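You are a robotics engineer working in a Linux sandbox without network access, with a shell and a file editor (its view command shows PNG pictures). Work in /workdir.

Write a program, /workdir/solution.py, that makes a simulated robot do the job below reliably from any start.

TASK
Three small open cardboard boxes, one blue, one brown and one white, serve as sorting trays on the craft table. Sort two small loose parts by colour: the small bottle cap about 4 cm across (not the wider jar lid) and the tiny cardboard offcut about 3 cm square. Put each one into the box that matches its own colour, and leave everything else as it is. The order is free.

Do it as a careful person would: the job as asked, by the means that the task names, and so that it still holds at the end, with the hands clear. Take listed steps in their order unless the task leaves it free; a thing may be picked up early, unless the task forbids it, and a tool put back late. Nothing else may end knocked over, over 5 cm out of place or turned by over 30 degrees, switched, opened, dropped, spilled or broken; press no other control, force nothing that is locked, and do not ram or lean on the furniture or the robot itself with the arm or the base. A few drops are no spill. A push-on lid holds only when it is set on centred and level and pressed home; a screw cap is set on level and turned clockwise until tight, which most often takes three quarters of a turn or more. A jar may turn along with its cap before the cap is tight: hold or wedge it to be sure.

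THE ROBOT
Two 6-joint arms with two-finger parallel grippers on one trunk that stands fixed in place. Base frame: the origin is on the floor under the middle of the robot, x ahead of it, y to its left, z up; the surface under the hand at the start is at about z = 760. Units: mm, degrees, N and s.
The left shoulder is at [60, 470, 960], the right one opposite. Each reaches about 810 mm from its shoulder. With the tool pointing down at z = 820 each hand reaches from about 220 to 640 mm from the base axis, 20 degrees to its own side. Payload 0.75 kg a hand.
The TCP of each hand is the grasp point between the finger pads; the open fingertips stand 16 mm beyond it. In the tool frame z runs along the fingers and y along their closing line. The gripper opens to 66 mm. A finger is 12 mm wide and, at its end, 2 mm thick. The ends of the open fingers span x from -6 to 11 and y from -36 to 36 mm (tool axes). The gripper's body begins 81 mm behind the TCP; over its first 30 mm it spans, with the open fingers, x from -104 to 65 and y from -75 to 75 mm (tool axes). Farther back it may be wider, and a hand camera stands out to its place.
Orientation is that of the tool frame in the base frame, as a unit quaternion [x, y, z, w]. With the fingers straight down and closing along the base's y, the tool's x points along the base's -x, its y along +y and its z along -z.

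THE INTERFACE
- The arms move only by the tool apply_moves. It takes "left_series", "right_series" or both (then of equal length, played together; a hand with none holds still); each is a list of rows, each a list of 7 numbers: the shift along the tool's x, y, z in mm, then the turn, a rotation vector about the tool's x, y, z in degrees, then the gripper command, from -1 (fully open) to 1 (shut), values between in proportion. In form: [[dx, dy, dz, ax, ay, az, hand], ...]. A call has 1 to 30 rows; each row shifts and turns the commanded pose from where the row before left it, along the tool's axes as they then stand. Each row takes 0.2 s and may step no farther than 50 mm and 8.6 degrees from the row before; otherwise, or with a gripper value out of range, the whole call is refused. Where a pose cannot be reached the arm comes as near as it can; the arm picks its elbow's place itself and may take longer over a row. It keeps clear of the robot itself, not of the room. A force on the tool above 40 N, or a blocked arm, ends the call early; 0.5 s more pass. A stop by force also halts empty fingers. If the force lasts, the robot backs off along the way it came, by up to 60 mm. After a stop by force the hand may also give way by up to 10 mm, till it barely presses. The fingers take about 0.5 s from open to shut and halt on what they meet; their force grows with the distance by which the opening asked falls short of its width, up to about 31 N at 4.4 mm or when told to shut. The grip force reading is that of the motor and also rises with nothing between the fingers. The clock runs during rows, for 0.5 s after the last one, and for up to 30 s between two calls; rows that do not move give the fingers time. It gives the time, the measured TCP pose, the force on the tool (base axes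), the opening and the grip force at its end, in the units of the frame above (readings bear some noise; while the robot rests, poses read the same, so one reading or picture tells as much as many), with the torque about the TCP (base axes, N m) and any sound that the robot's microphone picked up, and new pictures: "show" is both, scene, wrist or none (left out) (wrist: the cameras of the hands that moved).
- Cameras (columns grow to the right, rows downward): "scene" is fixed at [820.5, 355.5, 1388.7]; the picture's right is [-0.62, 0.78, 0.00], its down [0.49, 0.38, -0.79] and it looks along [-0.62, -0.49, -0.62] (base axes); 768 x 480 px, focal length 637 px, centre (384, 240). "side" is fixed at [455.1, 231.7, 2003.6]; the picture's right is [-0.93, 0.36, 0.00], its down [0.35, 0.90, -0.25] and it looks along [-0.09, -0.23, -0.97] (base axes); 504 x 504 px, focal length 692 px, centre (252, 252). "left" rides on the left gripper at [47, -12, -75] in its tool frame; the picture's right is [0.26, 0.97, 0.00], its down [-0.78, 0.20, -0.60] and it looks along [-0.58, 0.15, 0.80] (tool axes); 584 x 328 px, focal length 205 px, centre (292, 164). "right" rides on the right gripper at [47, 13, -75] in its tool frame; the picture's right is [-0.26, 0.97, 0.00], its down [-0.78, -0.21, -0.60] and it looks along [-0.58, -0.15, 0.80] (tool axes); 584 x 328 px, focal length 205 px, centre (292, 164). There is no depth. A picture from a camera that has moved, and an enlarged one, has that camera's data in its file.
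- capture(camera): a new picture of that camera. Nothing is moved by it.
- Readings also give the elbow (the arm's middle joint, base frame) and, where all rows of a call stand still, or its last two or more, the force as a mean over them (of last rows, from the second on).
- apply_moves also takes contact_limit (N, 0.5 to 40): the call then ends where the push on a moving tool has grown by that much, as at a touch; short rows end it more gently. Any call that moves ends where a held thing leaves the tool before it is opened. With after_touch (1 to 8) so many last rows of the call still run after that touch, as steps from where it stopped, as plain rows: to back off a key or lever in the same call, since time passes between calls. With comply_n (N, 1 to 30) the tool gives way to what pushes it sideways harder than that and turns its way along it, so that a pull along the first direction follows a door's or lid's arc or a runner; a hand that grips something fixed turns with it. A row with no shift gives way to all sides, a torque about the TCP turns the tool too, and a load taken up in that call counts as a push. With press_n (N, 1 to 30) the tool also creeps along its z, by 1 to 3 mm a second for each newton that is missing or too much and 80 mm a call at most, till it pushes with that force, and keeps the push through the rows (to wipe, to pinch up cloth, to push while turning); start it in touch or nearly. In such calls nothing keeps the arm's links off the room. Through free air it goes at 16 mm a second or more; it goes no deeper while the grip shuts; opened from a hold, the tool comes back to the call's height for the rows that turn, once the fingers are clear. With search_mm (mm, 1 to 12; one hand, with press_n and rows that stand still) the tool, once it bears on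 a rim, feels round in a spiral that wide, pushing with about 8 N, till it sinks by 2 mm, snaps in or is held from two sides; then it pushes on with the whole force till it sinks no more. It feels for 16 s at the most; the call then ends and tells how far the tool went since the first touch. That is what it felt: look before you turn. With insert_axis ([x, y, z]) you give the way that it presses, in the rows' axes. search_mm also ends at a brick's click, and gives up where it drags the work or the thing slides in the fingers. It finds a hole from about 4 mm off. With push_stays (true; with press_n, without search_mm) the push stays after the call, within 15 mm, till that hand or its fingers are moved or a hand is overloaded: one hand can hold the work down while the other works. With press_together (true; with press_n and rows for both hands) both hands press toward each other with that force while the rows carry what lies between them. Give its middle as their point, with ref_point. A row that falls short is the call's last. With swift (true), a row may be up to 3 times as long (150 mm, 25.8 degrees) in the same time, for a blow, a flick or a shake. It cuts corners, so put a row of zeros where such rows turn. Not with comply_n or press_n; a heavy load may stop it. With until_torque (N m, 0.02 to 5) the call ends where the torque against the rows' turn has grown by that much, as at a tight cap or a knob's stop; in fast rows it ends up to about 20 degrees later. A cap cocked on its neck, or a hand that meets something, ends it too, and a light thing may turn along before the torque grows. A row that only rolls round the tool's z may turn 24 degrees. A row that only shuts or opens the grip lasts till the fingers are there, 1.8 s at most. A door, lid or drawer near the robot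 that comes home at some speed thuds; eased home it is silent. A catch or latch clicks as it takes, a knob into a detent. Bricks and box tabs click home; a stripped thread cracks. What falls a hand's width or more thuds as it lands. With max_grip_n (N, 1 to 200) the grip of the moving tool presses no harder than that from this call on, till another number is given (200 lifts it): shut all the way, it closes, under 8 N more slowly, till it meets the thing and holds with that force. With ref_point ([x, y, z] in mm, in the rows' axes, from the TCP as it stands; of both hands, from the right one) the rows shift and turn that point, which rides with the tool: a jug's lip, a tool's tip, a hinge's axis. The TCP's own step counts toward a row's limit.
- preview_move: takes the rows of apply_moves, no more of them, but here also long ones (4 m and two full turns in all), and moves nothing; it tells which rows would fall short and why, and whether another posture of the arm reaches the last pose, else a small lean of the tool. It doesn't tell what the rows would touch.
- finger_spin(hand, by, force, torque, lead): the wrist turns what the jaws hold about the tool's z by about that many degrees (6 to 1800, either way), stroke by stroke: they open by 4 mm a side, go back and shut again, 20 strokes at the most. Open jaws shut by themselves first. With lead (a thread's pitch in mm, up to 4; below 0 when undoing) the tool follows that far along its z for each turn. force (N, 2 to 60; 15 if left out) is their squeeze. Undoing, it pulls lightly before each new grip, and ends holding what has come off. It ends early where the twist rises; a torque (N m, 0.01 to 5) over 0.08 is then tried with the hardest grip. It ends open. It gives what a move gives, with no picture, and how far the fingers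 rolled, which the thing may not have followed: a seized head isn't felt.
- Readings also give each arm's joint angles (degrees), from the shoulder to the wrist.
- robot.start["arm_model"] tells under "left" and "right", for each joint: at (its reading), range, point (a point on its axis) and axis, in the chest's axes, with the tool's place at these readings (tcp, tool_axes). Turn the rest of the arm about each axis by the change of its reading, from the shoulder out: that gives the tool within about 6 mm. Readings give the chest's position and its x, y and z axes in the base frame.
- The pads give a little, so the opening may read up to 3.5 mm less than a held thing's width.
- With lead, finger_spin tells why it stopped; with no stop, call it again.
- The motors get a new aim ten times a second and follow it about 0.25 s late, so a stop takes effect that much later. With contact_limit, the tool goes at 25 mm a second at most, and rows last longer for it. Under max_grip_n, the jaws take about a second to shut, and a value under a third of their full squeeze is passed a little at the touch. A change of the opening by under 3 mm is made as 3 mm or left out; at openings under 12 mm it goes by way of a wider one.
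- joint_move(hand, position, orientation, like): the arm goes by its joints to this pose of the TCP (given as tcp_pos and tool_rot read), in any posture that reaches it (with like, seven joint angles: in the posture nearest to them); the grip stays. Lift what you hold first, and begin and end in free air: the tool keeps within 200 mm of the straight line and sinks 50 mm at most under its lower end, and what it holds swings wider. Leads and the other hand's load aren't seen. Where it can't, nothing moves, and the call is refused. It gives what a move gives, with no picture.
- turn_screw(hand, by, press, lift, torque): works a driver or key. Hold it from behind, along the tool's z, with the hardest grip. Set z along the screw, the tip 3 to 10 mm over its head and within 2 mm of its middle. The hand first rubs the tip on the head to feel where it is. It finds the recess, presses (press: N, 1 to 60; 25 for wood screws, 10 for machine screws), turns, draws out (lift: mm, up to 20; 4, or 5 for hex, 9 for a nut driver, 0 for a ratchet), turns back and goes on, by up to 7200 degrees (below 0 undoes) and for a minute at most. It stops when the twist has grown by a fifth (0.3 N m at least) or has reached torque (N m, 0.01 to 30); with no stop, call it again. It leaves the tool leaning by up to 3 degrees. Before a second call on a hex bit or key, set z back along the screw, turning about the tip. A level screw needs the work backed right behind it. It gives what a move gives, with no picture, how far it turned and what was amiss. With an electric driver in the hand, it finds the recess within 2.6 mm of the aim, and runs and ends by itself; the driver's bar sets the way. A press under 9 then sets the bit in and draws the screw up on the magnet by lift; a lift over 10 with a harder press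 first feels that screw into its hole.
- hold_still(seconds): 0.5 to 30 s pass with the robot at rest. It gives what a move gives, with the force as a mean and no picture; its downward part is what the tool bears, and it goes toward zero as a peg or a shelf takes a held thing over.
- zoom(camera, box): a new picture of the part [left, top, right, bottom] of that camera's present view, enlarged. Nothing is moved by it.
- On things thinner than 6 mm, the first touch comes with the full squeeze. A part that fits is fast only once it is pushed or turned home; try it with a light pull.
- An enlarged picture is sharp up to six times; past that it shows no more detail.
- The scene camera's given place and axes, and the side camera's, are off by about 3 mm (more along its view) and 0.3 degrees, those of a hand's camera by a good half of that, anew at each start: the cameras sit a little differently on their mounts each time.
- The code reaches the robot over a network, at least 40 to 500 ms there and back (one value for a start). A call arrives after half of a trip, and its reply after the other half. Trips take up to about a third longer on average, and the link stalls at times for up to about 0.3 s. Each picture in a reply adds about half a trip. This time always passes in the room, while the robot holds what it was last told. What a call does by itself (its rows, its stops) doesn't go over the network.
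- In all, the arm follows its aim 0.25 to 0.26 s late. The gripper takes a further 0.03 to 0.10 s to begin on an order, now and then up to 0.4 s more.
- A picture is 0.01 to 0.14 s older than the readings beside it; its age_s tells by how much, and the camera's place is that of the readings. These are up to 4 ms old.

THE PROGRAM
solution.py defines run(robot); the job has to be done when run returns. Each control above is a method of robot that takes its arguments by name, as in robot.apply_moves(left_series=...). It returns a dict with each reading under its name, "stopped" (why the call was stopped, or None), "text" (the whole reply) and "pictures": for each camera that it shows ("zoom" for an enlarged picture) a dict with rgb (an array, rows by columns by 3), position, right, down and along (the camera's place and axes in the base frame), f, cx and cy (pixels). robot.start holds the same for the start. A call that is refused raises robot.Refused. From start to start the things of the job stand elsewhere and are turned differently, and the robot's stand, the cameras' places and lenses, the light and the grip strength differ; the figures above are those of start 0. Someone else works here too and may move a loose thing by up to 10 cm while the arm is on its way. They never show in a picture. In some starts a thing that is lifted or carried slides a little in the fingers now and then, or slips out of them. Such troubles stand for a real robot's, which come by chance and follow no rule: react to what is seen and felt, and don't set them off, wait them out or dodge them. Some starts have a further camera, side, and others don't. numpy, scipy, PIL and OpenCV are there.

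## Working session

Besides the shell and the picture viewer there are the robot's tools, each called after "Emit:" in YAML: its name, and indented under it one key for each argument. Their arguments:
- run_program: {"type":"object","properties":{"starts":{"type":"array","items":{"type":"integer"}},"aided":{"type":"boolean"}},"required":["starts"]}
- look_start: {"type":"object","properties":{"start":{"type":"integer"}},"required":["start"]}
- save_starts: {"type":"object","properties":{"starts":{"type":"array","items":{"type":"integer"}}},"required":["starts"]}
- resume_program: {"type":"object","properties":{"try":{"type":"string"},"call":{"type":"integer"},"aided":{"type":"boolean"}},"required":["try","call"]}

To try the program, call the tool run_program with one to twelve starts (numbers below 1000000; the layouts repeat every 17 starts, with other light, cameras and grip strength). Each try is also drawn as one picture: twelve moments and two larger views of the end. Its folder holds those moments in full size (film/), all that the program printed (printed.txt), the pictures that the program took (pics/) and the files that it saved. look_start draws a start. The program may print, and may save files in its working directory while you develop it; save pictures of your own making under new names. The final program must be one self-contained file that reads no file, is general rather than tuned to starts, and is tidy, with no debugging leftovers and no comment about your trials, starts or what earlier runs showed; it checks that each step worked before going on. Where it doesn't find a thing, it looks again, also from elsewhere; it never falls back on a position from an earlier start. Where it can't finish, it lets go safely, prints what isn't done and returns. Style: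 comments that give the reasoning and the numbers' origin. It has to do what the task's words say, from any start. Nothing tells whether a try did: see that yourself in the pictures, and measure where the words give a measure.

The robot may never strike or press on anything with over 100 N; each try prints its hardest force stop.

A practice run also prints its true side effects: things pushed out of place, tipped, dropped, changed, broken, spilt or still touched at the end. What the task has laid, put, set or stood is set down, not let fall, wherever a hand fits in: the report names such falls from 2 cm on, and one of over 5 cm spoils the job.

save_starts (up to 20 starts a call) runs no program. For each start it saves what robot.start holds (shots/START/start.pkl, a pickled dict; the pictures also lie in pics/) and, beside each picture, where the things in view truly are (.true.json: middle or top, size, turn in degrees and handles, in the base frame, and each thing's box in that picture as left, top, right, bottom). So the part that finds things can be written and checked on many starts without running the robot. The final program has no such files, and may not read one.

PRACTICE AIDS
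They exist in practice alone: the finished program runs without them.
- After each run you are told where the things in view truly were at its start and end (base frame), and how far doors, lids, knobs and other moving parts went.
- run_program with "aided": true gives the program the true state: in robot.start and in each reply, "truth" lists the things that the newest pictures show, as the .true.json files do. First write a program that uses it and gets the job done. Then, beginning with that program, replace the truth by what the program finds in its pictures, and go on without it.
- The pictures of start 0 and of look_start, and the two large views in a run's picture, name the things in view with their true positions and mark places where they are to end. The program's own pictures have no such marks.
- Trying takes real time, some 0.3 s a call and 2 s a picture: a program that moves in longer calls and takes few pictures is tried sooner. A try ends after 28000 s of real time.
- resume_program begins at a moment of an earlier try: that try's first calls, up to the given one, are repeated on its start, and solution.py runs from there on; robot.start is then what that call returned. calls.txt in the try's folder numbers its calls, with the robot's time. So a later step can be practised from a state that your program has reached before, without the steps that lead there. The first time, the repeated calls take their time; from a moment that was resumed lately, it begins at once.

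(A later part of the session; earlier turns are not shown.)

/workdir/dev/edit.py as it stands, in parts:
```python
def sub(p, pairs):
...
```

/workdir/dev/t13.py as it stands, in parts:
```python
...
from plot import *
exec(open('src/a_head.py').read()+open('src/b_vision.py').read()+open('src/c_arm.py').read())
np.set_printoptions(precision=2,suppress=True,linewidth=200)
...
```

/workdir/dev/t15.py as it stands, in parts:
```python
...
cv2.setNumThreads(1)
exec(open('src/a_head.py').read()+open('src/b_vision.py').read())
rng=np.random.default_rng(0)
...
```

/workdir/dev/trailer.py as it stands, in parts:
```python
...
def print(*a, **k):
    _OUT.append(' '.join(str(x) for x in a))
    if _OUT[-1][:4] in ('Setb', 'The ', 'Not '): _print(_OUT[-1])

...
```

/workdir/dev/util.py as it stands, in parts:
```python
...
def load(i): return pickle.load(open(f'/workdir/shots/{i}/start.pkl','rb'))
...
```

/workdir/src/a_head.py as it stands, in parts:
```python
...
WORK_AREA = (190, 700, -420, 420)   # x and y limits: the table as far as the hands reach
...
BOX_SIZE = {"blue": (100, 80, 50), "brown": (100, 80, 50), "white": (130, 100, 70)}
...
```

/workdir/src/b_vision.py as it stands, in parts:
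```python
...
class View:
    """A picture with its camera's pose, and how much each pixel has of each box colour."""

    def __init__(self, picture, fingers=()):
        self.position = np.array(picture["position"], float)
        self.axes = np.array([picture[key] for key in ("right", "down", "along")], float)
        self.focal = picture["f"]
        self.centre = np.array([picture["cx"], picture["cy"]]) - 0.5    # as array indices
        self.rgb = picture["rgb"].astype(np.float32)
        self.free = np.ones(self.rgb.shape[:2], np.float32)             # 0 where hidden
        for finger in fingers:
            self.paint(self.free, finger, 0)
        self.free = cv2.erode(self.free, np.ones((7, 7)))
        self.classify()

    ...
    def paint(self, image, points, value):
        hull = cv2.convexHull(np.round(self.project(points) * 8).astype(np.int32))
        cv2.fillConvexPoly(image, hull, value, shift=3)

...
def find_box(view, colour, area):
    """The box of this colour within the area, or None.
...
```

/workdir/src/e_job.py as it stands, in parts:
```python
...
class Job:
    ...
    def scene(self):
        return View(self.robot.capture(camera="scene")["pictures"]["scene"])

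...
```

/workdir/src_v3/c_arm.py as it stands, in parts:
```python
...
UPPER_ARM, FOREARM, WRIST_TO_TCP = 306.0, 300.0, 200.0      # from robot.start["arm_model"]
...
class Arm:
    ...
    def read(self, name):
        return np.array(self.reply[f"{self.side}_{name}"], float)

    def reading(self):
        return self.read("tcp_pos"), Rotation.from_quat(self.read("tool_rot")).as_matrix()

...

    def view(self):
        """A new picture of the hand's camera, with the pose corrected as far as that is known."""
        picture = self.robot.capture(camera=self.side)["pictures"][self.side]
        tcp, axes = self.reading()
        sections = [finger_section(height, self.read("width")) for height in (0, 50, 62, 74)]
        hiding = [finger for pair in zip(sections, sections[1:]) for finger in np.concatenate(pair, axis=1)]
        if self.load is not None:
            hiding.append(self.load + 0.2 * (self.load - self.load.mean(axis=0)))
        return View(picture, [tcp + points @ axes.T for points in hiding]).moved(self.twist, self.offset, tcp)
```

```bash
cd /workdir && cat src/e_job.py
```

```text
# ---------------------------------------------------------------------------- the job

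HAND_OVER_COST = 15     # passing a part by way of the table is worth this much in a plan
MOST_SETBACKS = 8       # for each part


class Job:
    def __init__(self, robot):
        self.robot = robot
        self.arms = [Arm(robot, side) for side in SHOULDER]
        self.boxes = {}         # by colour, where they were last seen
        self.parts = {name: Thing(name, colour, PART_SIZE[name]) for name, colour in PART_COLOUR.items()}
        self.sorted = set()     # names of the parts that have been seen in their boxes
        self.setbacks = dict.fromkeys(self.parts, 0)
        self.mistaken = []      # places where the scene camera saw a part and a hand's saw none
        self.overview = None    # the scene camera's picture of the last survey
        self.current = None     # name of the part that is being worked on

    def obstacles(self, name):
        others = [part for part in self.parts.values() if part.name != name and part.score > SURE]
        return [*self.boxes.values(), *others]

    def other(self, arm):
        return self.arms[arm is self.arms[0]]

    def holder(self):
        return next((arm for arm in self.arms if arm.load is not None), None)

    # ------------------------------------------------------------------------ finding

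    def scene(self):
        return View(self.robot.capture(camera="scene")["pictures"]["scene"])

    def survey(self):
        """With both hands out of the way, map the boxes; gives the likeliest place of each part."""
        for arm in self.arms:
            arm.park()
        view = self.overview = self.scene()
        for colour in BOX_SIZE:
            box, old = find_box(view, colour, WORK_AREA), self.boxes.get(colour)
            if box and not (old and old.agrees_with(box)):      # else the hands' refined place stays
                self.boxes[colour] = box
        guesses = {name: self.find(view, name, WORK_AREA) for name in self.parts}
        return {name: guess for name, guess in guesses.items() if guess.score > 0.1
                and all(np.linalg.norm(guess.xy - xy) > 10 for xy in self.mistaken)}

    def watch_boxes(self):
        """Check with the scene camera that nobody has moved a box; a moved one is forgotten.

        An arm in the way can only hide table, while a box that is moved by 3 cm bares about a
        quarter of its outline.
        """
        view = self.scene()
        for box in self.boxes.values():
            outline = np.zeros_like(view.free)
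            view.paint(outline, box.corners(inset=3), 1)
            if np.sum(outline * (view.bare - self.overview.bare)) > 0.1 * outline.sum() > 100:
                del self.boxes[box.colour]
                raise Setback(f"the {box.colour} box has been moved")

    def look(self, arm):
        """Take a hand picture and correct the arm's pose and the map from the boxes in it.

        Gives the picture and the colours of the boxes that it shows, be they known or new.
        """
        view, pivot = arm.view(), arm.reading()[0] + arm.offset
        radius, turns = (25, np.arange(-6, 7, 2)) if arm.registered else (45, np.arange(-12, 13, 3))
        found = [search_box(view, box, around(box.xy, radius), box.yaw + turns, spread=1.1 * radius)
                 for box in self.boxes.values()]
        found = [box for box in found if box.score > 0.14]
        while found:
            fitted, rotation, shift, doubt = fit_boxes(view, found, self.boxes, pivot, arm.doubt)
            scores = [box.score for box in fitted]
            if min(scores) > BOX_FIT:
                arm.correct(rotation, shift, doubt)
                self.boxes.update({box.colour: box for box in fitted})
                view = view.moved(rotation, shift, pivot)
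                break
            del found[np.argmin(scores)]
        for colour in BOX_SIZE.keys() - self.boxes.keys():
            if box := find_box(view, colour, around(pivot, 200)):
                self.boxes[colour] = box
                found.append(box)
        return view, {box.colour for box in found}

    def find(self, view, name, area, boxes=()):
        """The best match for the part: on the table within the area, or in one of the boxes."""
        part = replace(self.parts[name], foot=TABLE_Z)
        matches = [search_table(view, part, view.clear_of(self.boxes.values()), area)]
        matches += [search_floor(view, part, box) for box in boxes]
        return max(matches, key=lambda match: match.score)

    def look_at(self, xy, arm=None):
        """Look at the place from high above, by default with the hand that reaches it best."""
        arm = arm or min(self.arms, key=lambda arm: plan_look(arm, xy).cost)
        self.other(arm).park()
        arm.travel(plan_look(arm, xy).required(f"look at {np.round(xy)}").pose)
        return self.look(arm)

    def look_for(self, name, xy):
        """The part, if it is to be seen within 15 cm of the place or in a box near by."""
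        view, seen = self.look_at(xy)
        match = self.find(view, name, around(xy, 150), [self.boxes[colour] for colour in seen])
        return match if match.score > SURE else None

    def spots(self, last=None):
        """Places to look at, likely ones first: where the thing last was, behind and in the boxes,
        then the whole table, beginning where the scene camera has seen the least of it."""
        view = self.overview
        spots = [box.xy + 80 * unit(box.xy - view.position[:2]) for box in self.boxes.values()]
        spots += [box.xy for box in self.boxes.values()]
        if last is not None:
            spots = sorted([last, *spots], key=lambda xy: np.linalg.norm(xy - last))
        spots += sorted(np.array(list(product(range(300, 601, 100), range(-240, 241, 160))), float),
                        key=lambda xy: view.sample(view.bare, view.plan(around(xy, 80), TABLE_Z, 8)[1]).sum())
        return [xy for xy in spots if self.in_reach(xy)]

    def in_reach(self, xy):
        return any(plan_look(arm, xy).pose for arm in self.arms)

    def locate_boxes(self, colour):
        """Complete the map with the box of this colour, and with the others, which are obstacles."""
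        for xy in self.spots():
            if len(self.boxes) == len(BOX_SIZE):
                return
            self.look_at(xy)        # each look adds the boxes that it shows
        if colour not in self.boxes:
            self.setbacks[self.current] += 3        # a third search of the whole table is futile
            raise Setback(f"the {colour} box is nowhere to be seen")

    def locate_part(self, name, guess):
        """Search till two pictures from different standpoints agree on where the part is.

        A look-alike above the table, such as a drawer's front, seems to lie elsewhere from each
        standpoint; this keeps the hands from going down there.
        """
        last = self.parts[name].xy
        spots = self.spots(last)
        if guess and self.in_reach(guess.xy):
            spots.insert(0 if last is None else 2, guess.xy)
        for xy in spots:
            part = self.look_for(name, xy)
            if part and not part.is_near(guess):
                second = self.look_for(name, xy + 60 * unit(part.xy - xy))
                part = second if part.is_near(second) else None
            if part:
                if guess and not part.is_near(guess):
                    self.mistaken.append(guess.xy)
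                self.parts[name] = part
                return
        self.setbacks[name] += 3
        raise Setback(f"the {name} is nowhere to be seen")

    def sight(self, arm, name):
        """Find the part anew in the hand's picture; someone may have moved it by 10 cm."""
        view, old = self.look(arm)[0], self.parts[name]
        box = box_around(old, self.boxes.values())
        part = self.find(view, name, around(old.xy, 130), [box] if box else [])
        if part.score < SURE:
            raise Setback(f"the {name} is not where it was seen")
        self.parts[name] = part
        return part

    def is_home(self, name):
        part = self.parts[name]
        return part.foot > TABLE_Z and self.boxes[part.colour].outside(part.xy) < 0

    # ------------------------------------------------------------------------ handling

    def grasp_plan(self, arm, name):
        return plan_grasp(arm, self.parts[name], self.obstacles(name))

    def release_plan(self, arm, name, load):
        return plan_release(arm, load, self.boxes[PART_COLOUR[name]], list(self.boxes.values()))

    def choose_arm(self, name):
        """The arm that does best at both ends, or else can pass the part on to the other."""
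        part = self.parts[name]
        upright = load_of(part, Pose(part.point(part.foot + 2), np.array([part.yaw, 0, 0])), part.size[0])
        release = {arm: self.release_plan(arm, name, upright).cost for arm in self.arms}
        return min(self.arms, key=lambda arm: self.grasp_plan(arm, name).cost
                   + min(release[arm], release[self.other(arm)] + HAND_OVER_COST))

    def prepare(self, arm):
        """Before a hand goes low, the other one makes way and a picture of a box registers it."""
        self.other(arm).park()
        if not arm.registered:
            nearest = min(self.boxes.values(), key=lambda box: plan_look(arm, box.xy).cost)
            self.look_at(nearest.xy, arm)

    def pick(self, name):
        """Come down on the part in stages, with a look at each; pinch and lift it.  Gives the arm."""
        arm = self.choose_arm(name)
        self.prepare(arm)
        plan = self.grasp_plan(arm, name).required(f"grasp the {name}")
        for _ in range(4):
            arm.travel(plan.pose.raised_to(CRUISE_Z))
            part = self.sight(arm, name)
            plan = self.grasp_plan(arm, name).required(f"grasp the {name}")
            if arm.is_over(plan.pose):
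                break
        else:
            raise Setback(f"the hand does not line up with the {name}")
        arm.open_to(plan.opening)
        goal = plan.pose
        for height in (65, 25):
            arm.settle(goal.raised_to(part.foot + height), step=12)
            self.watch_boxes()
            again = self.sight(arm, name)
            if np.linalg.norm(again.xy - part.xy) > 8:
                raise Setback(f"the {name} has been moved")
            goal, part = Pose(goal.tip + [*(again.xy - part.xy), 0], goal.angles), again
        touched = arm.lower(goal, beyond=0 if name == "cap" else 12)
        height = arm.pose.tip[2] - goal.tip[2]
        if height > 10:
            raise Setback(f"the fingers met something beside the {name}")
        if touched and name == "offcut":
            part = replace(part, foot=part.foot + height)
        arm.shut()
        if not arm.is_holding():
            arm.open_to(plan.opening)
            raise Setback(f"the fingers missed the {name}")
        arm.load = load_of(part, arm.pose, arm.read("width"))
        arm.rise()
        self.check_grip(arm, name)
        return arm

    def check_grip(self, arm, name):
        if not arm.is_holding():
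            raise Setback(f"the {name} has slipped out")

    def set_down(self, arm, name, goal):
        """Lower the part until it stands, let go of it and back out."""
        touched = arm.lower(goal, beyond=10)
        self.check_grip(arm, name)
        if not touched or arm.pose.tip[2] > goal.tip[2] + 15:
            raise Setback(f"the {name} did not come down where it should")
        load, opening = arm.load, arm.read("width") + RELEASE_SPARE
        self.parts[name] = replace(self.parts[name], xy=arm.pose.place(load).mean(axis=0)[:2], score=0.0)
        arm.open_to(opening)
        if arm.read("width") < opening - 3.5:       # they would lift the box along
            arm.shut()
            arm.load = load
            raise Setback("the fingers are wedged between the walls")
        arm.rise()
        arm.open_to(FULL_OPENING)

    def lay_aside(self, arm, name):
        """Put the part down on a free patch of table between the arms, where both can grasp it."""
        def plans(xy):
            part = replace(self.parts[name], xy=np.array(xy, float), yaw=0.0, foot=TABLE_Z)
            return [plan_grasp(each, part, self.obstacles(name)) for each in (arm, self.other(arm))]

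        options = map(plans, product((340, 380, 420), range(-120, 121, 40)))
        plan, _ = min(options, key=lambda pair: pair[0].cost + pair[1].cost)
        goal = plan.required(f"lay the {name} aside").pose
        arm.travel(goal.raised_to(CRUISE_Z))
        hang = goal.tip[2] - goal.place(arm.load)[:, 2].min()
        self.set_down(arm, name, goal.raised_to(TABLE_Z + max(hang, 0)))

    def deliver(self, arm, name):
        """Line up over the box, once high and once just above its rim; set the part in and check."""
        colour, low = PART_COLOUR[name], False
        self.prepare(arm)
        plan = self.release_plan(arm, name, arm.load)
        for _ in range(8):
            excess = plan.cost - HAND_OVER_COST
            if excess > 0 and excess > self.release_plan(self.other(arm), name, arm.load).cost:
                return self.lay_aside(arm, name)
            goal = plan.required(f"reach into the {colour} box").pose
            if low:
                arm.settle(goal.raised_to(goal.tip[2] + BOX_SIZE[colour][2] + 10), step=8)
            else:
                arm.travel(goal.raised_to(CRUISE_Z))
            self.check_grip(arm, name)
            self.watch_boxes()
            if colour not in self.look(arm)[1]:
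                del self.boxes[colour]
                raise Setback(f"the {colour} box is not under the hand")
            plan = self.release_plan(arm, name, arm.load)
            lined_up = plan.pose is not None and arm.is_over(plan.pose)
            if lined_up and low:
                break
            low = lined_up
        else:
            raise Setback(f"the hand does not line up with the {colour} box")
        arm.settle(plan.pose.raised_to(arm.pose.tip[2] - 4), tolerance=2)
        self.set_down(arm, name, plan.pose)
        view, seen = self.look(arm)
        found = search_floor(view, self.parts[name], self.boxes[colour])
        if colour in seen and found.score > SURE:
            self.parts[name] = found
            self.sorted.add(name)

    # ------------------------------------------------------------------------ the course of it

    def step(self):
        """Work on the part in hand, or else on one that is still to do; tell whether there was one."""
        guesses, arm = self.survey(), self.holder()
        if arm:
            if self.setbacks[self.current] < MOST_SETBACKS:
                self.locate_boxes(PART_COLOUR[self.current])
                self.deliver(arm, self.current)
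            else:
                self.lay_aside(arm, self.current)
            return True
        for name, guess in guesses.items():
            if guess.score > SURE and name in self.sorted:      # is it on the table after all?
                self.sorted.remove(name)
            elif guess.score > SURE:
                self.parts[name] = guess
        pending = [name for name in self.parts
                   if name not in self.sorted and self.setbacks[name] < MOST_SETBACKS]
        if not pending:
            return False
        name = self.current = min(pending, key=lambda name: self.setbacks[name] // 3)
        self.locate_boxes(PART_COLOUR[name])
        self.locate_part(name, guesses.get(name))
        if self.is_home(name):
            self.sorted.add(name)
        else:
            self.deliver(self.pick(name), name)
        return True

    def recover(self):
        """After a setback: get the hands clear, and note it if the part is no longer held."""
        if self.current:
            self.setbacks[self.current] += 1
        for arm in self.arms:
            if arm.pose.tip[2] < CRUISE_Z + 12:
                arm.distrust()
            arm.rise()
            if arm.load is not None and not arm.is_holding():
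                self.parts[self.current] = replace(self.parts[self.current], xy=arm.pose.tip[:2], score=0.0)
                arm.load = None
            if arm.load is None and arm.grip > -1:
                arm.open_to(FULL_OPENING)

    def finish(self):
        for arm in self.arms:
            if arm.load is not None:
                arm.lower(arm.pose.raised_to(TABLE_Z))
                arm.open_to(arm.read("width") + RELEASE_SPARE)
            arm.park()


def run(robot):
    job = Job(robot)

    def attempt(action):
        try:
            return action()
        except (Setback, robot.Refused) as setback:
            print(f"Setback: {setback}")
            return None

    for _ in range(4 * MOST_SETBACKS):
        worked = attempt(job.step)
        if worked is None:
            attempt(job.recover)
        elif not worked:
            break
    attempt(job.finish)
    for name, colour in PART_COLOUR.items():
        print(f"The {name} is in the {colour} box." if name in job.sorted
              else f"Not done: the {name} has not been seen in the {colour} box.")
```

```bash
cd /workdir && cat /tmp/runs; ls runs runs/018* ; cat dev/trailer.py; cat dev/replay.py; cat dev/util.py; cat dev/edit.py; cat build.sh
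```

```text
runs/011_start1 runs/011_start13 runs/011_start3 runs/012_start11 runs/012_start15 runs/012_start5 runs/012_start8 runs/013_start204 runs/013_start214 runs/013_start218 runs/013_start220 runs/015_start102 runs/015_start222 runs/016_start223 runs/016_start224 runs/016_start225 runs/016_start226
runs:
003_start20
004_start19
007_start2
007_start9
008_start0
008_start1
008_start14
008_start3
008_start4
008_start8
009_start0
009_start1
009_start14
009_start3
009_start4
010_start16
010_start4
011_start1
011_start12
011_start13
011_start3
011_start5
012_start11
012_start15
012_start2
012_start5
012_start6
012_start8
013_start204
013_start208
013_start211
013_start213
013_start214
013_start218
013_start220
014_start102
014_start104
014_start221
015_start102
015_start104
015_start222
016_start223
016_start224
016_start225
016_start226
017_start3
018_start224
018_start226
018_start227
018_start229
018_start241
018_start258

runs/018_start224:
calls.txt
dev.txt
film
film.png
log.pkl
pics
printed.txt
solution.py

runs/018_start226:
calls.txt
dev.txt
film
film.png
log.pkl
pics
printed.txt
solution.py

runs/018_start227:
calls.txt
dev.txt
film
film.png
log.pkl
pics
printed.txt
solution.py

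runs/018_start229:
calls.txt
dev.txt
film
film.png
log.pkl
pics
printed.txt
solution.py

runs/018_start241:
calls.txt
dev.txt
film
film.png
log.pkl
pics
printed.txt
solution.py

runs/018_start258:
calls.txt
dev.txt
film
film.png
log.pkl
pics
printed.txt
solution.py


# ======== DEV ONLY
import pickle as _pk, time as _time, traceback as _tb
np.set_printoptions(precision=1, suppress=True, linewidth=200)
_LOG = []
_OUT = []
_print = print
def print(*a, **k):
    _OUT.append(' '.join(str(x) for x in a))
    if _OUT[-1][:4] in ('Setb', 'The ', 'Not '): _print(_OUT[-1])

def _f(t):
    if isinstance(t, Thing): return f"{t.name[:3]}/{t.colour[:2]} {t.xy} {t.yaw:.1f} s{t.score:.2f}"
    if isinstance(t, Pose): return f"{t.tip}{t.angles}"
    if isinstance(t, Plan): return f"plan {_f(t.pose)} o{t.opening:.0f} c{t.cost:.1f}"
    if isinstance(t, Arm): return t.side
    if isinstance(t, View): return 'view'
    return str(t)[:100]
class _Proxy:
    def __init__(s, r): s._r = r; s.start = r.start; s.Refused = r.Refused; s.n = 0; _LOG.append(('start', {}, r.start))
    def __getattr__(s, n):
        f = getattr(s._r, n)
        def g(**k):
            r = f(**k); s.n += 1; _LOG.append((n, k, r))
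            if r.get('stopped'): print('   STOP', s.n, r['stopped'])
            for kk in r:
                if 'sound' in kk or 'heard' in kk: print('   SOUND', kk, str(r[kk]))
            return r
        return g
def _wrap(cls, name, after):
    f = getattr(cls, name) if cls else globals()[name]
    def g(*a, **k):
        t0 = _time.time(); r = f(*a, **k); after(r, _time.time() - t0, *a); return r
    if cls: setattr(cls, name, g)
    else: globals()[name] = g
def _mv(r, dt, s, goal, *a):
    print(f"  mv#{s.robot.n} {s.side[0]} {_f(goal)} err {s.pose.tip-goal.tip}{s.pose.angles-goal.angles} lead {s.lead()} F {s.read('wrist_force')} w{s.read('width')}")
_wrap(Arm, 'move', _mv)
_wrap(Arm, 'lower', lambda r, dt, s, g: print('LOWER', r, _f(s.pose), 'goal', _f(g)))
_wrap(Arm, 'shut', lambda r, dt, s: print('SHUT', s.read('width'), s.read('finger_force'), _f(s.pose)))
_wrap(Arm, 'open_to', lambda r, dt, s, g: print('OPEN', round(g, 1), s.read('width')))
def _lk(r, dt, s, arm, *a):
    r, seen = r
    _LOG.append(('view', dict(n=arm.robot.n, side=arm.side, position=r.position, axes=r.axes, boxes={k: vars(b) for k, b in s.boxes.items()}, free=r.free > 0, load=arm.load, pose=vars(arm.pose)), None))
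    print(f"LOOK#{arm.robot.n} {turn_vector(arm.twist)} {arm.offset} sd{np.sqrt(np.diag(arm.doubt))[:3]}", [_f(s.boxes[c]) for c in seen], f'{dt:.1f}s')
_wrap(Job, 'look', _lk)
_wrap(Job, 'survey', lambda r, dt, s, *a: print('SURVEY', [_f(t) for t in [*s.boxes.values(), *r.values()]], f'{dt:.1f}s'))
_wrap(Job, 'watch_boxes', lambda r, dt, s: print('WATCH', f'{dt:.1f}s'))
for _n in ('search_table', 'search_floor', 'plan_grasp', 'plan_release'):
    _wrap(None, _n, lambda r, dt, *a, _n=_n: print(_n, _f(a[0]), _f(r), f'{dt:.1f}s'))
_run = run
def run(robot):
    try:
        _run(_Proxy(robot))
    finally:
        _pk.dump(_LOG, open('log.pkl', 'wb')); open('dev.txt', 'w').write('\n'.join(_OUT) + '\n')
"""replay the logged pictures through the current filter: replay.py [-v] RUNS"""
import sys,pickle,glob,os,time; sys.path.insert(0,'dev')
from util import *
cv2.setNumThreads(1)
SRC=os.environ.get('SRC','src')
exec(''.join(open(f).read() for f in sorted(glob.glob(SRC+'/[a-e]_*.py'))))
np.set_printoptions(precision=1,suppress=True,linewidth=200)
class Fake:
    def capture(s,camera): return s.next
def replay(run):
    L=pickle.load(open(run+'/log.pkl','rb')); rb=Fake(); rb.start=L[0][2]; job=Job(rb)
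    Arm.park=lambda s:None; job.find=lambda *a:Thing('cap','blue',(1,1,1))
    T={}; out=[]; M=dict(score=[],miss=0,false=0,late=0,rel=[],jump=[],looks=0,lost=0,t=0); i=-1; prev={}; bias=None; M['err']=[]
    for j,(n,k,r) in enumerate(L):
        if n=='view': continue
        i+=1; now={}
        for t in r.get('truth') or []:
            nm=t['name']
            if nm.endswith('cardboard box'): T[nm.split()[0]]=t
            if nm=='lid' and t['size'][0]<50: now['cap']=t
            if nm=='cardboard offcut': now['offcut']=t
        if 'left_tcp_pos' in r:
            for a in job.arms: a.reply=r
        if n!='capture': continue
        rb.next=r
        wrong={c for c,b in job.boxes.items() if c in T and np.linalg.norm(b.xy-T[c]['centre'][:2])>25}
        if k['camera']=='scene':
            if all(abs(a.read('tcp_pos')[1])>(330 if a.read('tcp_pos')[0]>200 else 250) and a.read('tcp_pos')[0]<340 for a in job.arms):
                job.survey(); lost=[c for c in('blue','brown') if c not in job.boxes or np.linalg.norm(job.boxes[c].xy-T[c]['centre'][:2])>25]
                M['lost']+=len(lost)
                if bias is None: bias=np.mean([b.xy-T[c]['centre'][:2] for c,b in job.boxes.items() if c in T],axis=0)
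                if lost: out.append(f'#{i} survey lacks {lost}')
            else:
                try:
                    job.watch_boxes()
                    if wrong: M['late']+=1; out.append(f'#{i} watch misses {wrong}')
                except Setback as e:
                    if str(e).split()[1] not in wrong: M['false']+=1; out.append(f'#{i} FALSE {e}')
            continue
        vk=L[j+1][1]; arm=job.arms[k['camera']=='right']; arm.load=vk['load']; t0=time.time()
        view,seen=job.look(arm); M['looks']+=1; M['t']+=time.time()-t0
        M['score']+=[job.boxes[c].score for c in seen]
        s=np.r_[turn_vector(arm.twist),arm.offset]
        if seen:
            if arm.side in prev: M['jump'].append(np.abs(s-prev[arm.side]))
            prev[arm.side]=s
        line=f"#{i} {arm.side[0]} {arm.pose.tip.round()}{arm.pose.angles.round()} {s} "+' '.join(f'{c[:2]}{job.boxes[c].score:.2f}' for c in sorted(seen))
        for c in seen:
            if c in T:
                e=np.linalg.norm(job.boxes[c].xy-T[c]['centre'][:2]-bias); M['err'].append(e)
                if e>8: line+=f' OFF {c} {e:.0f}'
        if arm.load is not None:
            name='cap' if len(arm.load)>8 else 'offcut'; c=PART_COLOUR[name]
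            if np.linalg.norm(arm.pose.tip[:2]-T[c]['centre'][:2])<70 and arm.pose.tip[2]<880:
                if c not in seen: M['miss']+=1; line+=' MISS'
                elif name in now:
                    e=(arm.pose.place(arm.load).mean(axis=0)[:2]-job.boxes[c].xy)-(np.array(now[name]['centre'][:2])-T[c]['centre'][:2])
                    M['rel'].append([*e,(job.boxes[c].yaw-T[c]['yaw']+90)%180-90,name=='cap']); line+=f' rel {e}'
        out.append(line)
    return run,out,M
if __name__=='__main__':
    from multiprocessing import Pool
    verbose='-v' in sys.argv
    R=Pool(2).map(replay,[a for a in sys.argv[1:] if a!='-v'],1)
    for run,out,M in R:
        for l in out:
            if verbose or any(w in l for w in('MISS','FALSE','misses','lacks','OFF')): print(run[5:],l)
    cat=lambda key:np.array([x for _,_,M in R for x in M[key]])
    rel=cat('rel'); d=np.linalg.norm(rel[:,:2],axis=1)
    print({k:round(sum(M[k] for _,_,M in R)) for k in('looks','miss','false','late','lost','t')},'seen',len(cat('score')),'score',cat('score').mean().round(3),np.percentile(cat('score'),10).round(2))
    print('map err',np.percentile(cat('err'),[50,90,99,100]),'jump99',np.percentile(cat('jump'),99,axis=0),np.max(cat('jump'),axis=0))
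    print('rel cap',np.percentile(d[rel[:,3]>0],[50,80,95,100]),'offcut',np.percentile(d[rel[:,3]==0],[50,80,95,100]),'yaw',np.percentile(abs(rel[:,2]),[50,80,95,100]),'jump x10',10*cat('jump').mean(0))
import pickle,json,numpy as np,cv2
def load(i): return pickle.load(open(f'/workdir/shots/{i}/start.pkl','rb'))
def truth(i):
    out={}
    for c in ['scene','side','left','right']:
        try: t=json.load(open(f'/workdir/shots/{i}/pics/000_{c}.true.json'))
        except Exception: continue
        for o in t['things']:
            n=o['name']
            if n=='lid': n='cap' if o['size'][0]<50 else 'jarlid'
            out[n]=o
    return out
def proj(p,X):
    d=np.asarray(X,float)-p['position']
    z=d@p['along']
    return np.stack([p['cx']+p['f']*(d@p['right'])/z,p['cy']+p['f']*(d@p['down'])/z],-1)
def corners(o):
    c=np.array(o['centre']);s=np.array(o['size'])/2;a=np.radians(o['yaw'])
    R=np.array([[np.cos(a),-np.sin(a),0],[np.sin(a),np.cos(a),0],[0,0,1]])
    return np.array([c+R@(s*[i,j,k]) for k in(-1,1) for i,j in((-1,-1),(1,-1),(1,1),(-1,1))])
ED=[(0,1),(1,2),(2,3),(3,0),(4,5),(5,6),(6,7),(7,4),(0,4),(1,5),(2,6),(3,7)]
def draw(p,t,scale=1,names=('cap','cardboard offcut','blue cardboard box','brown cardboard box','white cardboard box')):
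    im=cv2.resize(p['rgb'],None,fx=scale,fy=scale,interpolation=cv2.INTER_CUBIC)
    for n in names:
        if n not in t: continue
        u=proj(p,corners(t[n]))*scale
        for a,b in ED: cv2.line(im,tuple((u[a]*16).astype(int)),tuple((u[b]*16).astype(int)),(0,255,0),1,cv2.LINE_AA,4)
    return im
def rect(p,x0,x1,y0,y1,z,s,img=None):
    X,Y=np.meshgrid(np.arange(x0,x1,s),np.arange(y1,y0,-s))
    u=proj(p,np.stack([X,Y,np.full_like(X,z,dtype=float)],-1)).astype(np.float32)-0.5
    return cv2.remap(p['rgb'] if img is None else img,u[...,0],u[...,1],cv2.INTER_LINEAR)
import os
def allstarts(): return sorted(int(d) for d in os.listdir('/workdir/shots'))
def sub(p, pairs):
    s=open(p).read()
    for a,b in pairs:
        if isinstance(a,tuple):
            i=s.index(a[0]); j=s.index(a[1],i); s=s[:i]+b+s[j:]
        else:
            assert s.count(a)==1,(p,a,s.count(a)); s=s.replace(a,b)
    open(p,'w').write(s)
#!/bin/bash
cd /workdir; cat src/[a-e]_*.py > solution.py; [ "$1" = dev ] && cat dev/trailer.py >> solution.py; python3 -c "import solution" && wc -l solution.py
```

```bash
cd /workdir && grep -n "SURVEY\|Setback" runs/018_start241/dev.txt; ls runs/018_start241/pics | head -50; python3 - <<'E'
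import pickle
L=pickle.load(open('runs/018_start241/log.pkl','rb'))
r=L[0][2]
print(r.keys())
print(r['arm_model'])
E
```

```text
5:SURVEY ['box/br [429.  104.1] 76.3 s0.91', 'off/br [348.2 117. ] 27.0 s0.74', 'cap/bl [322.2 -98.5] 0.0 s0.78'] 12.2s
89:SURVEY ['box/br [429.5 103.5] 77.1 s0.78', 'box/bl [460.2 -93.8] 113.6 s1.00', 'box/wh [ 464.6 -334.3] 22.0 s0.83', 'off/br [655.2 265.2] 9.0 s0.28', 'cap/bl [322.2 -98.5] 0.0 s0.76'] 7.6s
109:Setback: the white box has been moved
115:SURVEY ['box/br [429.5 103.5] 77.1 s0.78', 'box/bl [460.2 -93.4] 113.4 s0.81', 'off/br [656.5 266. ] 12.0 s0.28', 'cap/bl [322.2 -98.5] 0.0 s0.76'] 6.6s
191:SURVEY ['box/br [428.3 103. ] 76.6 s0.71', 'box/bl [461.2 -92.2] 113.0 s0.96', 'box/wh [ 421.8 -244.7] 89.9 s0.80', 'off/br [662.5 227.5] 15.0 s0.14', 'cap/bl [543.5 398.2] 0.0 s0.23'] 7.3s
000_left.json
000_left.png
000_right.json
000_right.png
000_scene.json
000_scene.png
000_side.json
000_side.png
003_scene.json
003_scene.png
007_left.json
007_left.png
011_left.json
011_left.png
015_right.json
015_right.png
019_left.json
019_left.png
022_left.json
022_left.png
029_scene.json
029_scene.png
030_left.json
030_left.png
036_scene.json
036_scene.png
037_left.json
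037_left.png
054_scene.json
054_scene.png
055_left.json
055_left.png
058_scene.json
058_scene.png
059_left.json
059_left.png
084_left.json
084_left.png
086_scene.json
086_scene.png
089_right.json
089_right.png
093_right.json
093_right.png
099_scene.json
099_scene.png
103_scene.json
103_scene.png
107_left.json
107_left.png
dict_keys(['stopped', 'text', 'time', 'left_tcp_pos', 'left_tool_rot', 'left_wrist_force', 'left_ft_torque', 'left_width', 'left_finger_force', 'left_joint angles', 'left_elbow', 'right_tcp_pos', 'right_tool_rot', 'right_wrist_force', 'right_ft_torque', 'right_width', 'right_finger_force', 'right_joint angles', 'right_elbow', 'chest position', 'chest axes', 'truth', 'pictures', 'arm_model'])
{'left': {'at': [50.2, 7.98, 0.0, 75.53, 0.03, 97.31, 50.08], 'range': [[-175.0, 175.0], [-104.0, 70.0], [0.0, 0.0], [2.0, 178.0], [-175.0, 175.0], [-105.0, 126.0], [-175.0, 175.0]], 'point': [[60.0, 470.0, -48.0], [60.0, 470.0, 0.0], [60.0, 470.0, 0.0], [124.4, 392.7, 288.8], [251.6, 240.0, 311.4], [315.2, 163.7, 322.7], [314.2, 164.8, 218.0]], 'axis': [[0.0, 0.0, -1.0], [0.7683, 0.6401, 0.0], [0.0, 0.0, 0.0], [0.7683, 0.6401, 0.0], [-0.636, 0.7634, -0.113], [0.7683, 0.6401, -0.0006], [0.0096, -0.0106, 0.9999]], 'slides': [False, False, False, False, False, False, False], 'tcp': [313.4, 165.8, 123.0], 'tool_axes': [[-1.0, 0.0013, 0.0088], [0.0014, 0.9999, 0.0106], [-0.0088, 0.0106, -0.9999]]}, 'right': {'at': [51.38, 14.04, 0.0, 73.33, -0.01, 93.46, 51.33], 'range': [[-175.0, 175.0], [-104.0, 70.0], [0.0, 0.0], [2.0, 178.0], [-175.0, 175.0], [-105.0, 126.0], [-175.0, 175.0]], 'point': [[60.0, -470.0, -48.1], [60.0, -470.0, 0.0], [60.0, -470.0, 0.0], [141.5, -368.0, 276.6], [266.2, -211.9, 285.8], [328.5, -133.9, 290.4], [327.6, -135.1, 185.7]], 'axis': [[0.0, 0.0,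 1.0], [-0.7813, 0.6242, 0.0], [0.0, 0.0, 0.0], [-0.7813, 0.6242, 0.0], [0.6235, 0.7805, 0.046], [-0.7813, 0.6242, -0.0003], [-0.0088, -0.0114, -0.9999]], 'slides': [False, False, False, False, False, False, False], 'tcp': [326.8, -136.2, 90.7], 'tool_axes': [[-1.0, 0.0, 0.008], [-0.0001, 0.9999, -0.0114], [-0.008, -0.0114, -0.9999]]}}
```

View /workdir/runs/018_start241/pics/086_scene.png

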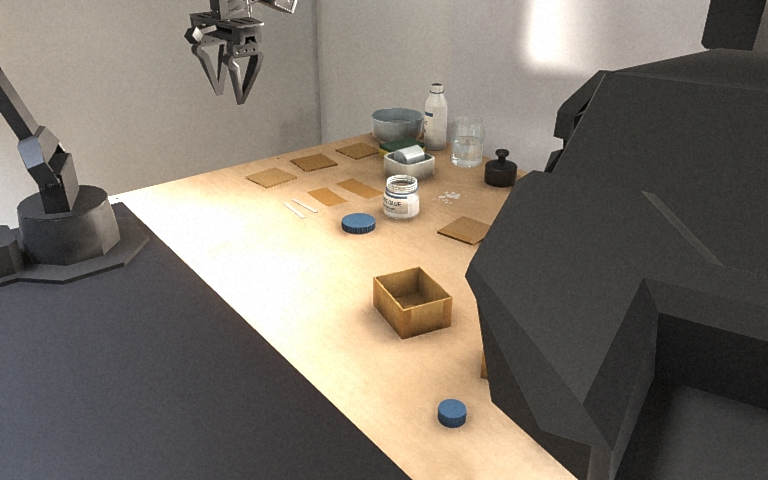

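```bash
cd /workdir && cp -r src src_v4 && python3 - <<'E'
import sys; sys.path.insert(0,'dev')
from edit import sub
sub('src/b_vision.py',[
("def __init__(self, picture, fingers=()):","def __init__(self, picture, hiding):"),
("""        for finger in fingers:
            self.paint(self.free, finger, 0)
""","""        for points in hiding:
            if np.min((points - self.position) @ self.axes[2]) > 0:     # else beside the lens
                self.paint(self.free, points, 0)
"""),
('''"""A picture with its camera's pose, and how much each pixel has of each box colour."""''',
 '''"""A picture with its camera's pose, and how much each pixel has of each box colour.

    `hiding` is the robot's parts in front of the camera, each as the points of its hull.
    """'''),
])
sub('src/c_arm.py',[
('''    def view(self):
''','''    def links(self):
        """Cubes strung from the shoulder to the hand: the grey links would pass for white card."""
        tcp, axes = self.reading()
        joints = [self.shoulder, self.read("elbow"), *(tcp - np.outer((WRIST_TO_TCP, 100), axes[:, 2]))]
        cube = np.array(list(product((-30, 30), repeat=3)))
        return [middle + cube for a, b in zip(joints, joints[1:]) for middle in np.linspace(a, b, 12)]

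    def view(self):
'''),
])
sub('src/e_job.py',[
('''        return View(self.robot.capture(camera="scene")["pictures"]["scene"])
''','''        picture = self.robot.capture(camera="scene")["pictures"]["scene"]
        return View(picture, [cube for arm in self.arms for cube in arm.links()])
'''),
])
E
cat > dev/t23.py <<'E'
import sys,pickle,glob; sys.path.insert(0,'dev')
from util import *
exec(''.join(open(f).read() for f in sorted(glob.glob('src/[a-e]_*.py'))))
class Fake:
    def capture(s,camera): return s.next
ims=[]
for run in sys.argv[2:]:
    run,which=run.split(':')
    L=pickle.load(open('runs/'+run+'/log.pkl','rb')); rb=Fake(); rb.start=L[0][2]; job=Job(rb); c=0
    for n,k,r in L:
        if n=='view': continue
        if 'left_tcp_pos' in r:
            for a in job.arms: a.reply=r
        if n=='capture' and k['camera']=='scene':
            if c==int(which):
                rb.next=r; v=job.scene(); im=v.rgb.astype(np.uint8).copy()
                cs,_=cv2.findContours((v.free==0).astype(np.uint8),cv2.RETR_LIST,cv2.CHAIN_APPROX_NONE); cv2.drawContours(im,cs,-1,(255,0,0),2)
                ims.append(cv2.resize(im,None,fx=.6,fy=.6,interpolation=cv2.INTER_AREA))
                print(run,[ (b.colour,b.xy.round(),round(b.score,2)) for b in (find_box(v,c_,WORK_AREA) for c_ in BOX_SIZE) if b])
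            c+=1
while len(ims)%3: ims.append(np.zeros_like(ims[0]))
cv2.imwrite(sys.argv[1],np.vstack([np.hstack(ims[i:i+3]) for i in range(0,len(ims),3)])[...,::-1])
E
python3 dev/t23.py pics/mask.png 018_start241:0 018_start241:5 018_start241:2 018_start258:0 018_start224:0 018_start226:3 018_start227:0 018_start229:3 013_start204:3
```

```text
018_start241 [('brown', array([429., 104.]), np.float64(0.91))]
018_start241 [('brown', array([427., 101.]), np.float64(0.97))]
018_start241 []
018_start258 [('blue', array([456., -99.]), np.float64(0.97)), ('brown', array([424., 101.]), np.float64(0.91)), ('white', array([ 418., -251.]), np.float64(0.96))]
018_start224 [('blue', array([ 457., -101.]), np.float64(0.91)), ('brown', array([425.,  98.]), np.float64(0.78))]
018_start226 [('blue', array([423., -12.]), np.float64(0.84)), ('brown', array([420., 157.]), np.float64(0.91))]
018_start227 [('blue', array([410., -41.]), np.float64(0.84)), ('brown', array([453., 143.]), np.float64(0.94)), ('white', array([ 472., -303.]), np.float64(1.0))]
018_start229 [('blue', array([513., -83.]), np.float64(0.72)), ('brown', array([546.,  55.]), np.float64(0.72)), ('white', array([ 514., -250.]), np.float64(0.78))]
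013_start204 [('blue', array([542., -19.]), np.float64(0.78)), ('brown', array([494., 108.]), np.float64(0.89))]
```

View /workdir/pics/mask.png

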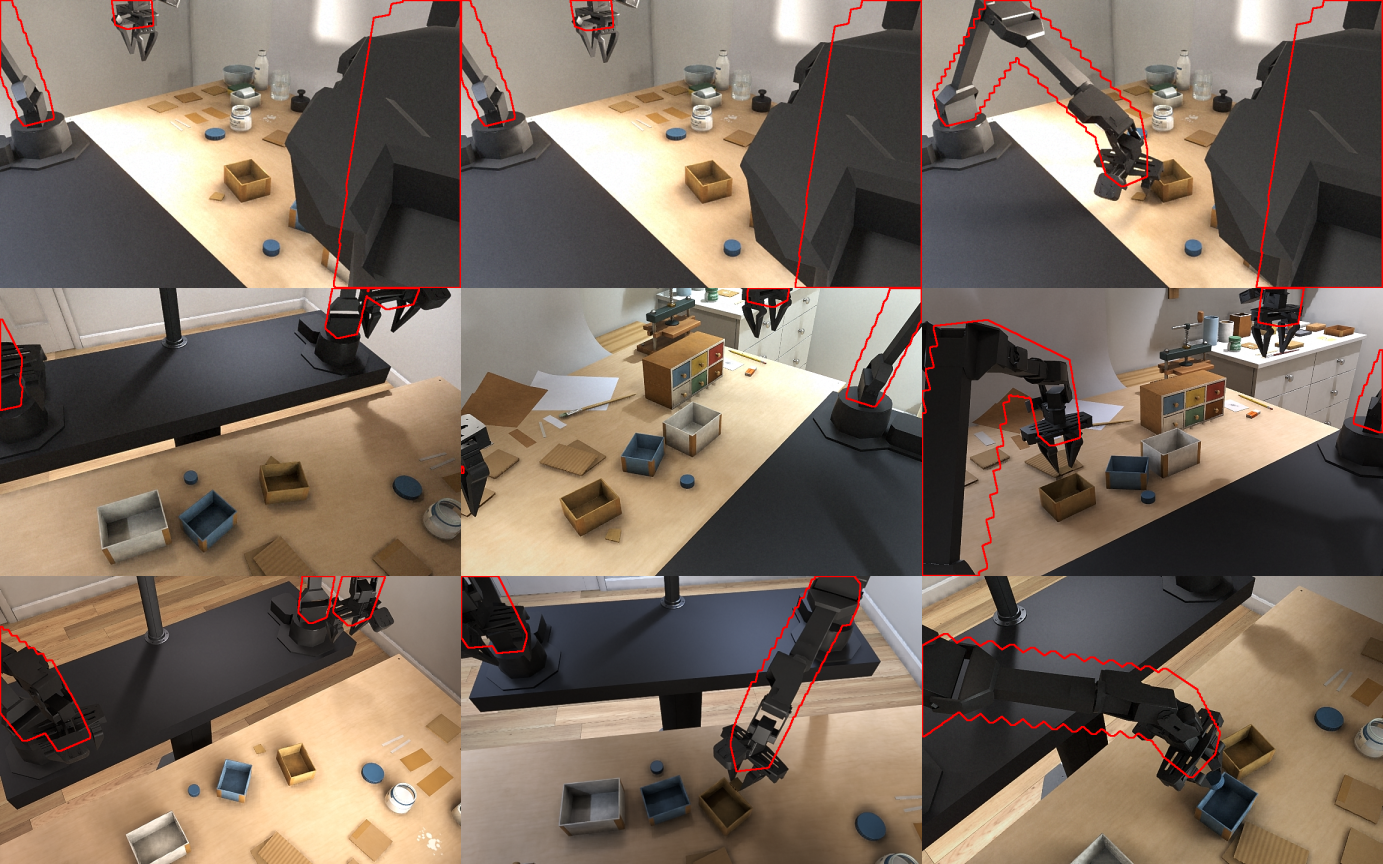

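```bash
cd /workdir && python3 - <<'E'
import sys; sys.path.insert(0,'dev')
from edit import sub
sub('src/c_arm.py',[
(('    def links(self):','    def view(self):'),'''    def links(self):
        """Cubes strung along the arm, and a larger one for its elbow: grey would pass for white card."""
        tcp, axes = self.reading()
        joints = [self.shoulder, self.read("elbow"), tcp - WRIST_TO_TCP * axes[:, 2], tcp - 100 * axes[:, 2]]
        middles = np.linspace(joints[:-1], joints[1:], 12).reshape(-1, 1, 3)
        cube = np.array(list(product((-30, 30), repeat=3)))
        return [*(middles + cube), joints[1] + 1.8 * cube]

'''),
])
E
python3 dev/t23.py pics/mask.png 018_start241:0 018_start241:5 018_start224:0; grep -h -m1 SURVEY runs/018_start22[46]/dev.txt runs/013_start204/dev.txt; cat dev/t19.py; cat dev/t7.py
```

```text
018_start241 [('brown', array([429., 104.]), np.float64(0.83))]
018_start241 []
018_start224 [('blue', array([ 457., -101.]), np.float64(0.91)), ('brown', array([425.,  98.]), np.float64(0.78))]
SURVEY ['box/bl [ 457.4 -101.4] 113.8 s0.91', 'box/br [425.   98.3] 77.4 s0.78', 'off/br [343.5 111.8] 30.0 s0.74', 'cap/bl [ 320. -105.] 0.0 s0.70'] 14.1s
SURVEY ['box/bl [422.7 -12. ] 48.8 s0.84', 'box/br [419.5 157.3] 93.4 s0.91', 'off/br [255. 106.] 48.0 s0.36', 'cap/bl [324.8  -3.5] 0.0 s0.68'] 14.9s
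SURVEY ['box/bl [541.3 -19.1] 94.9 s0.88', 'box/br [494.4 107.8] 75.1 s0.84', 'cap/bl [ 370.  -148.2] 0.0 s0.81', 'off/br [402.   4.] 72.0 s0.77'] 9.6s
import sys; sys.path.insert(0,'dev')
import replay as P
from replay import *
sb,fb=P.search_box,P.fit_boxes
def s2(v,b,*a,**k):
    r=sb(v,b,*a,**k)
    if v.focal<300: print('   search',b.colour,b.xy,round(b.yaw,1),'->',r.xy,round(r.yaw,1),round(r.score,2))
    return r
def f2(v,*a):
    r=fb(v,*a)
    if v.focal<300: print('   fit',[(b.colour,b.xy,round(b.yaw,1),round(b.score,2)) for b in r[0]],turn_vector(r[1]),r[2])
    return r
P.search_box,P.fit_boxes=s2,f2
lk=Job.look
def l2(s,a): print('look',a.side,a.pose.tip,a.read('joint angles')); return lk(s,a)
Job.look=l2
replay(sys.argv[1])
import sys,time; sys.path.insert(0,'dev')
from util import *
import glob
exec(''.join(open(f).read() for f in sorted(glob.glob('src/[a-e]_*.py'))))
np.set_printoptions(precision=0,suppress=True)
N={'blue':'blue cardboard box','brown':'brown cardboard box','white':'white cardboard box','cap':'cap','offcut':'cardboard offcut'}
class R: pass
def setup(i):
    t=truth(i); r=R(); r.start=load(i); job=Job(r)
    job.boxes={c:Thing('box',c,BOX_SIZE[c],np.array(t[N[c]]['centre'][:2]),t[N[c]]['yaw']) for c in BOX_SIZE}
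    for n,c in PART_COLOUR.items(): job.parts[n]=Thing(n,c,PART_SIZE[n],np.array(t[N[n]]['centre'][:2]),t[N[n]]['yaw']-3,score=1)
    return job
def show(job,n):
    t0=time.time(); part=job.parts[n]; box=job.boxes[part.colour]
    arm=job.choose_arm(n); g=job.grasp_plan(arm,n)
    if g.pose is None: return 999,f'{n} {part.xy} no grasp'
    ld=load_of(part,g.pose,part.size[0]); p=job.release_plan(arm,n,ld); q=job.release_plan(job.other(arm),n,ld)
    relay=p.cost>HAND_OVER_COST+q.cost
    if relay: p=q
    if p.pose is None: return 999,f'{n} box {box.xy} no release'
    cg=clearance(g.pose.place(hand_points(g.opening))-g.pose.tip,g.pose.tip[None],job.boxes.values(),None)[0]
    cp=clearance(p.pose.place(np.vstack([hand_points(p.opening),ld]))-p.pose.tip,p.pose.tip[None],job.boxes.values(),box)[0]
    a2=job.other(arm) if relay else arm
    return max(g.cost,p.cost),f'{n:6} {part.xy} {arm.side[0]} grasp {g.pose.angles} o{g.opening} c{g.cost:.1f} gap{cg:.0f} st{arm.stretch(g.pose):.0f} | {"RELAY" if relay else ""} {box.xy} rel {p.pose.angles} d{p.pose.tip-box.point(763)} c{p.cost:.1f} gap{cp:.1f} st{a2.stretch(p.pose):.0f} {time.time()-t0:.1f}s'
def gap(a,b):
    ring=lambda t:np.vstack([np.linspace(p,q,12) for p,q in zip(t.ring(0),np.roll(t.ring(0),1,0))])
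    return min(a.outside(ring(b)).min(),b.outside(ring(a)).min())
def rnd(k):
    rng=np.random.default_rng(k); job=setup(k%17); things=[*job.parts.values(),*job.boxes.values()]
    j=rng.integers(4); t=things[j]; xy=t.xy
    while True:
        a=rng.uniform(0,6.3); t.xy=xy+rng.uniform(40,100)*np.array([np.cos(a),np.sin(a)])
        if all(gap(t,o)>10 for o in things if o is not t) and t.xy[0]>240: break
    return (k%17,j,*show(job,['cap','offcut'][j%2]))
if len(sys.argv)==1:
    for i in range(17):
        job=setup(i)
        for n in PART_COLOUR: print(i,show(job,n)[1])
else:
    from multiprocessing import Pool
    Rr=Pool(2).map(rnd,range(int(sys.argv[1])))
    print(np.percentile([r[2] for r in Rr],[50,80,90,95,99]), sum('RELAY' in r[3] for r in Rr))
    for r in Rr:
        if r[2]>18: print(r[0],r[1],r[3])
```

View /workdir/pics/mask.png

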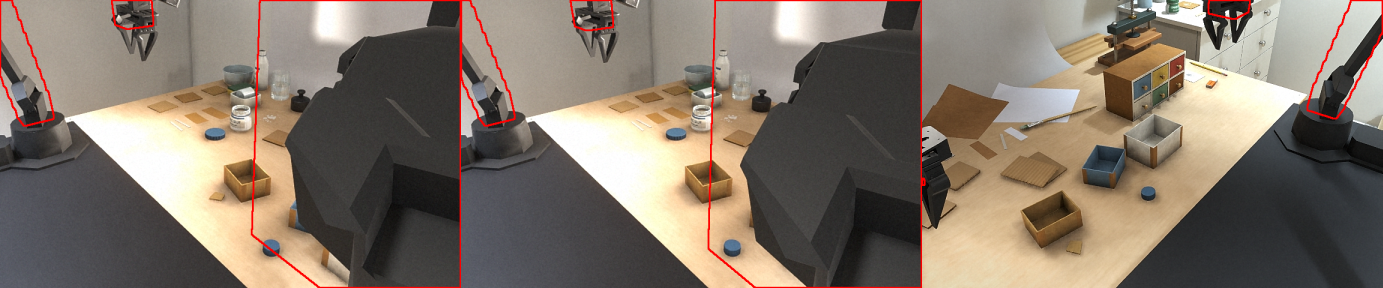

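```bash
cd /workdir && python3 - <<'E'
import sys; sys.path.insert(0,'dev')
from edit import sub
sub('src/c_arm.py',[
(('    def links(self):','    def view(self):'),'''    def links(self):
        """Cubes about as thick as the arm, strung along it: its grey would pass for white card."""
        tcp, axes = self.reading()
        joints = [self.shoulder, self.read("elbow"), tcp - WRIST_TO_TCP * axes[:, 2], tcp - 100 * axes[:, 2]]
        middles = np.linspace(joints[:-1], joints[1:], 12).reshape(-1, 1, 3)
        return middles + list(product((-35, 35), repeat=3))

'''),
])
E
python3 dev/t23.py pics/mask.png 018_start241:0 018_start241:5 018_start224:0; echo -n " runs/018_start241 runs/018_start258 runs/018_start227 runs/018_start229" >> /tmp/runs; time python3 dev/replay.py $(cat /tmp/runs)
```

```text
018_start241 [('brown', array([429., 104.]), np.float64(0.91))]
018_start241 [('brown', array([427., 101.]), np.float64(0.97))]
018_start224 [('blue', array([ 457., -101.]), np.float64(0.91)), ('brown', array([425.,  98.]), np.float64(0.78))]
013_start214 #65 r [453. -79. 862.][-18.  -7.  -0.] [-0.8 -0.5 -1.4 -4.7 -0.3  0.2] bl0.88 wh0.85 OFF white 8
013_start214 #69 r [ 466. -165.  938.][-0.  0. -0.] [-1.  -0.4 -1.5 -5.  -1.4 -0.3] bl0.95 wh0.72 OFF white 8
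013_start214 #71 r [395. -40. 940.][-0. -5.  6.] [-0.8 -0.3 -1.6 -3.6 -1.2 -0.2] bl1.00 br1.00 wh0.76 OFF white 8
013_start214 #73 r [ 416. -327.  940.][ 0. -1.  0.] [-1.  -0.4 -1.5 -4.6 -1.2 -0.8] bl0.71 wh0.72 OFF white 8
018_start241 #3 survey lacks ['blue']
018_start258 #93 r [455. -99. 826.][23.  0. -0.] [ 0.9  2.1 -7.  -1.  -2.9 -1.8]  MISS
018_start258 #106 r [455. -99. 824.][203.  -1.  -0.] [ 0.8  1.8 -6.8 -0.6 -6.6 -1.7] br0.94 MISS
{'looks': 462, 'miss': 2, 'false': 0, 'late': 0, 'lost': 1, 't': 144} seen 645 score 0.906 0.75
map err [1.1 2.4 5.  8.4] jump99 [1.  0.9 0.5 6.3 5.6 2.9] [1.9 1.4 0.8 7.1 7.8 4.3]
rel cap [1.4 2.3 4.6 6.2] offcut [ 2.7  4.3  7.8 13.5] yaw [0.3 0.6 0.8 1.1] jump x10 [ 1.4  1.4  1.  11.2 11.4  5.8]
real	4m30.678s
user	8m47.406s
sys	0m1.640s
```

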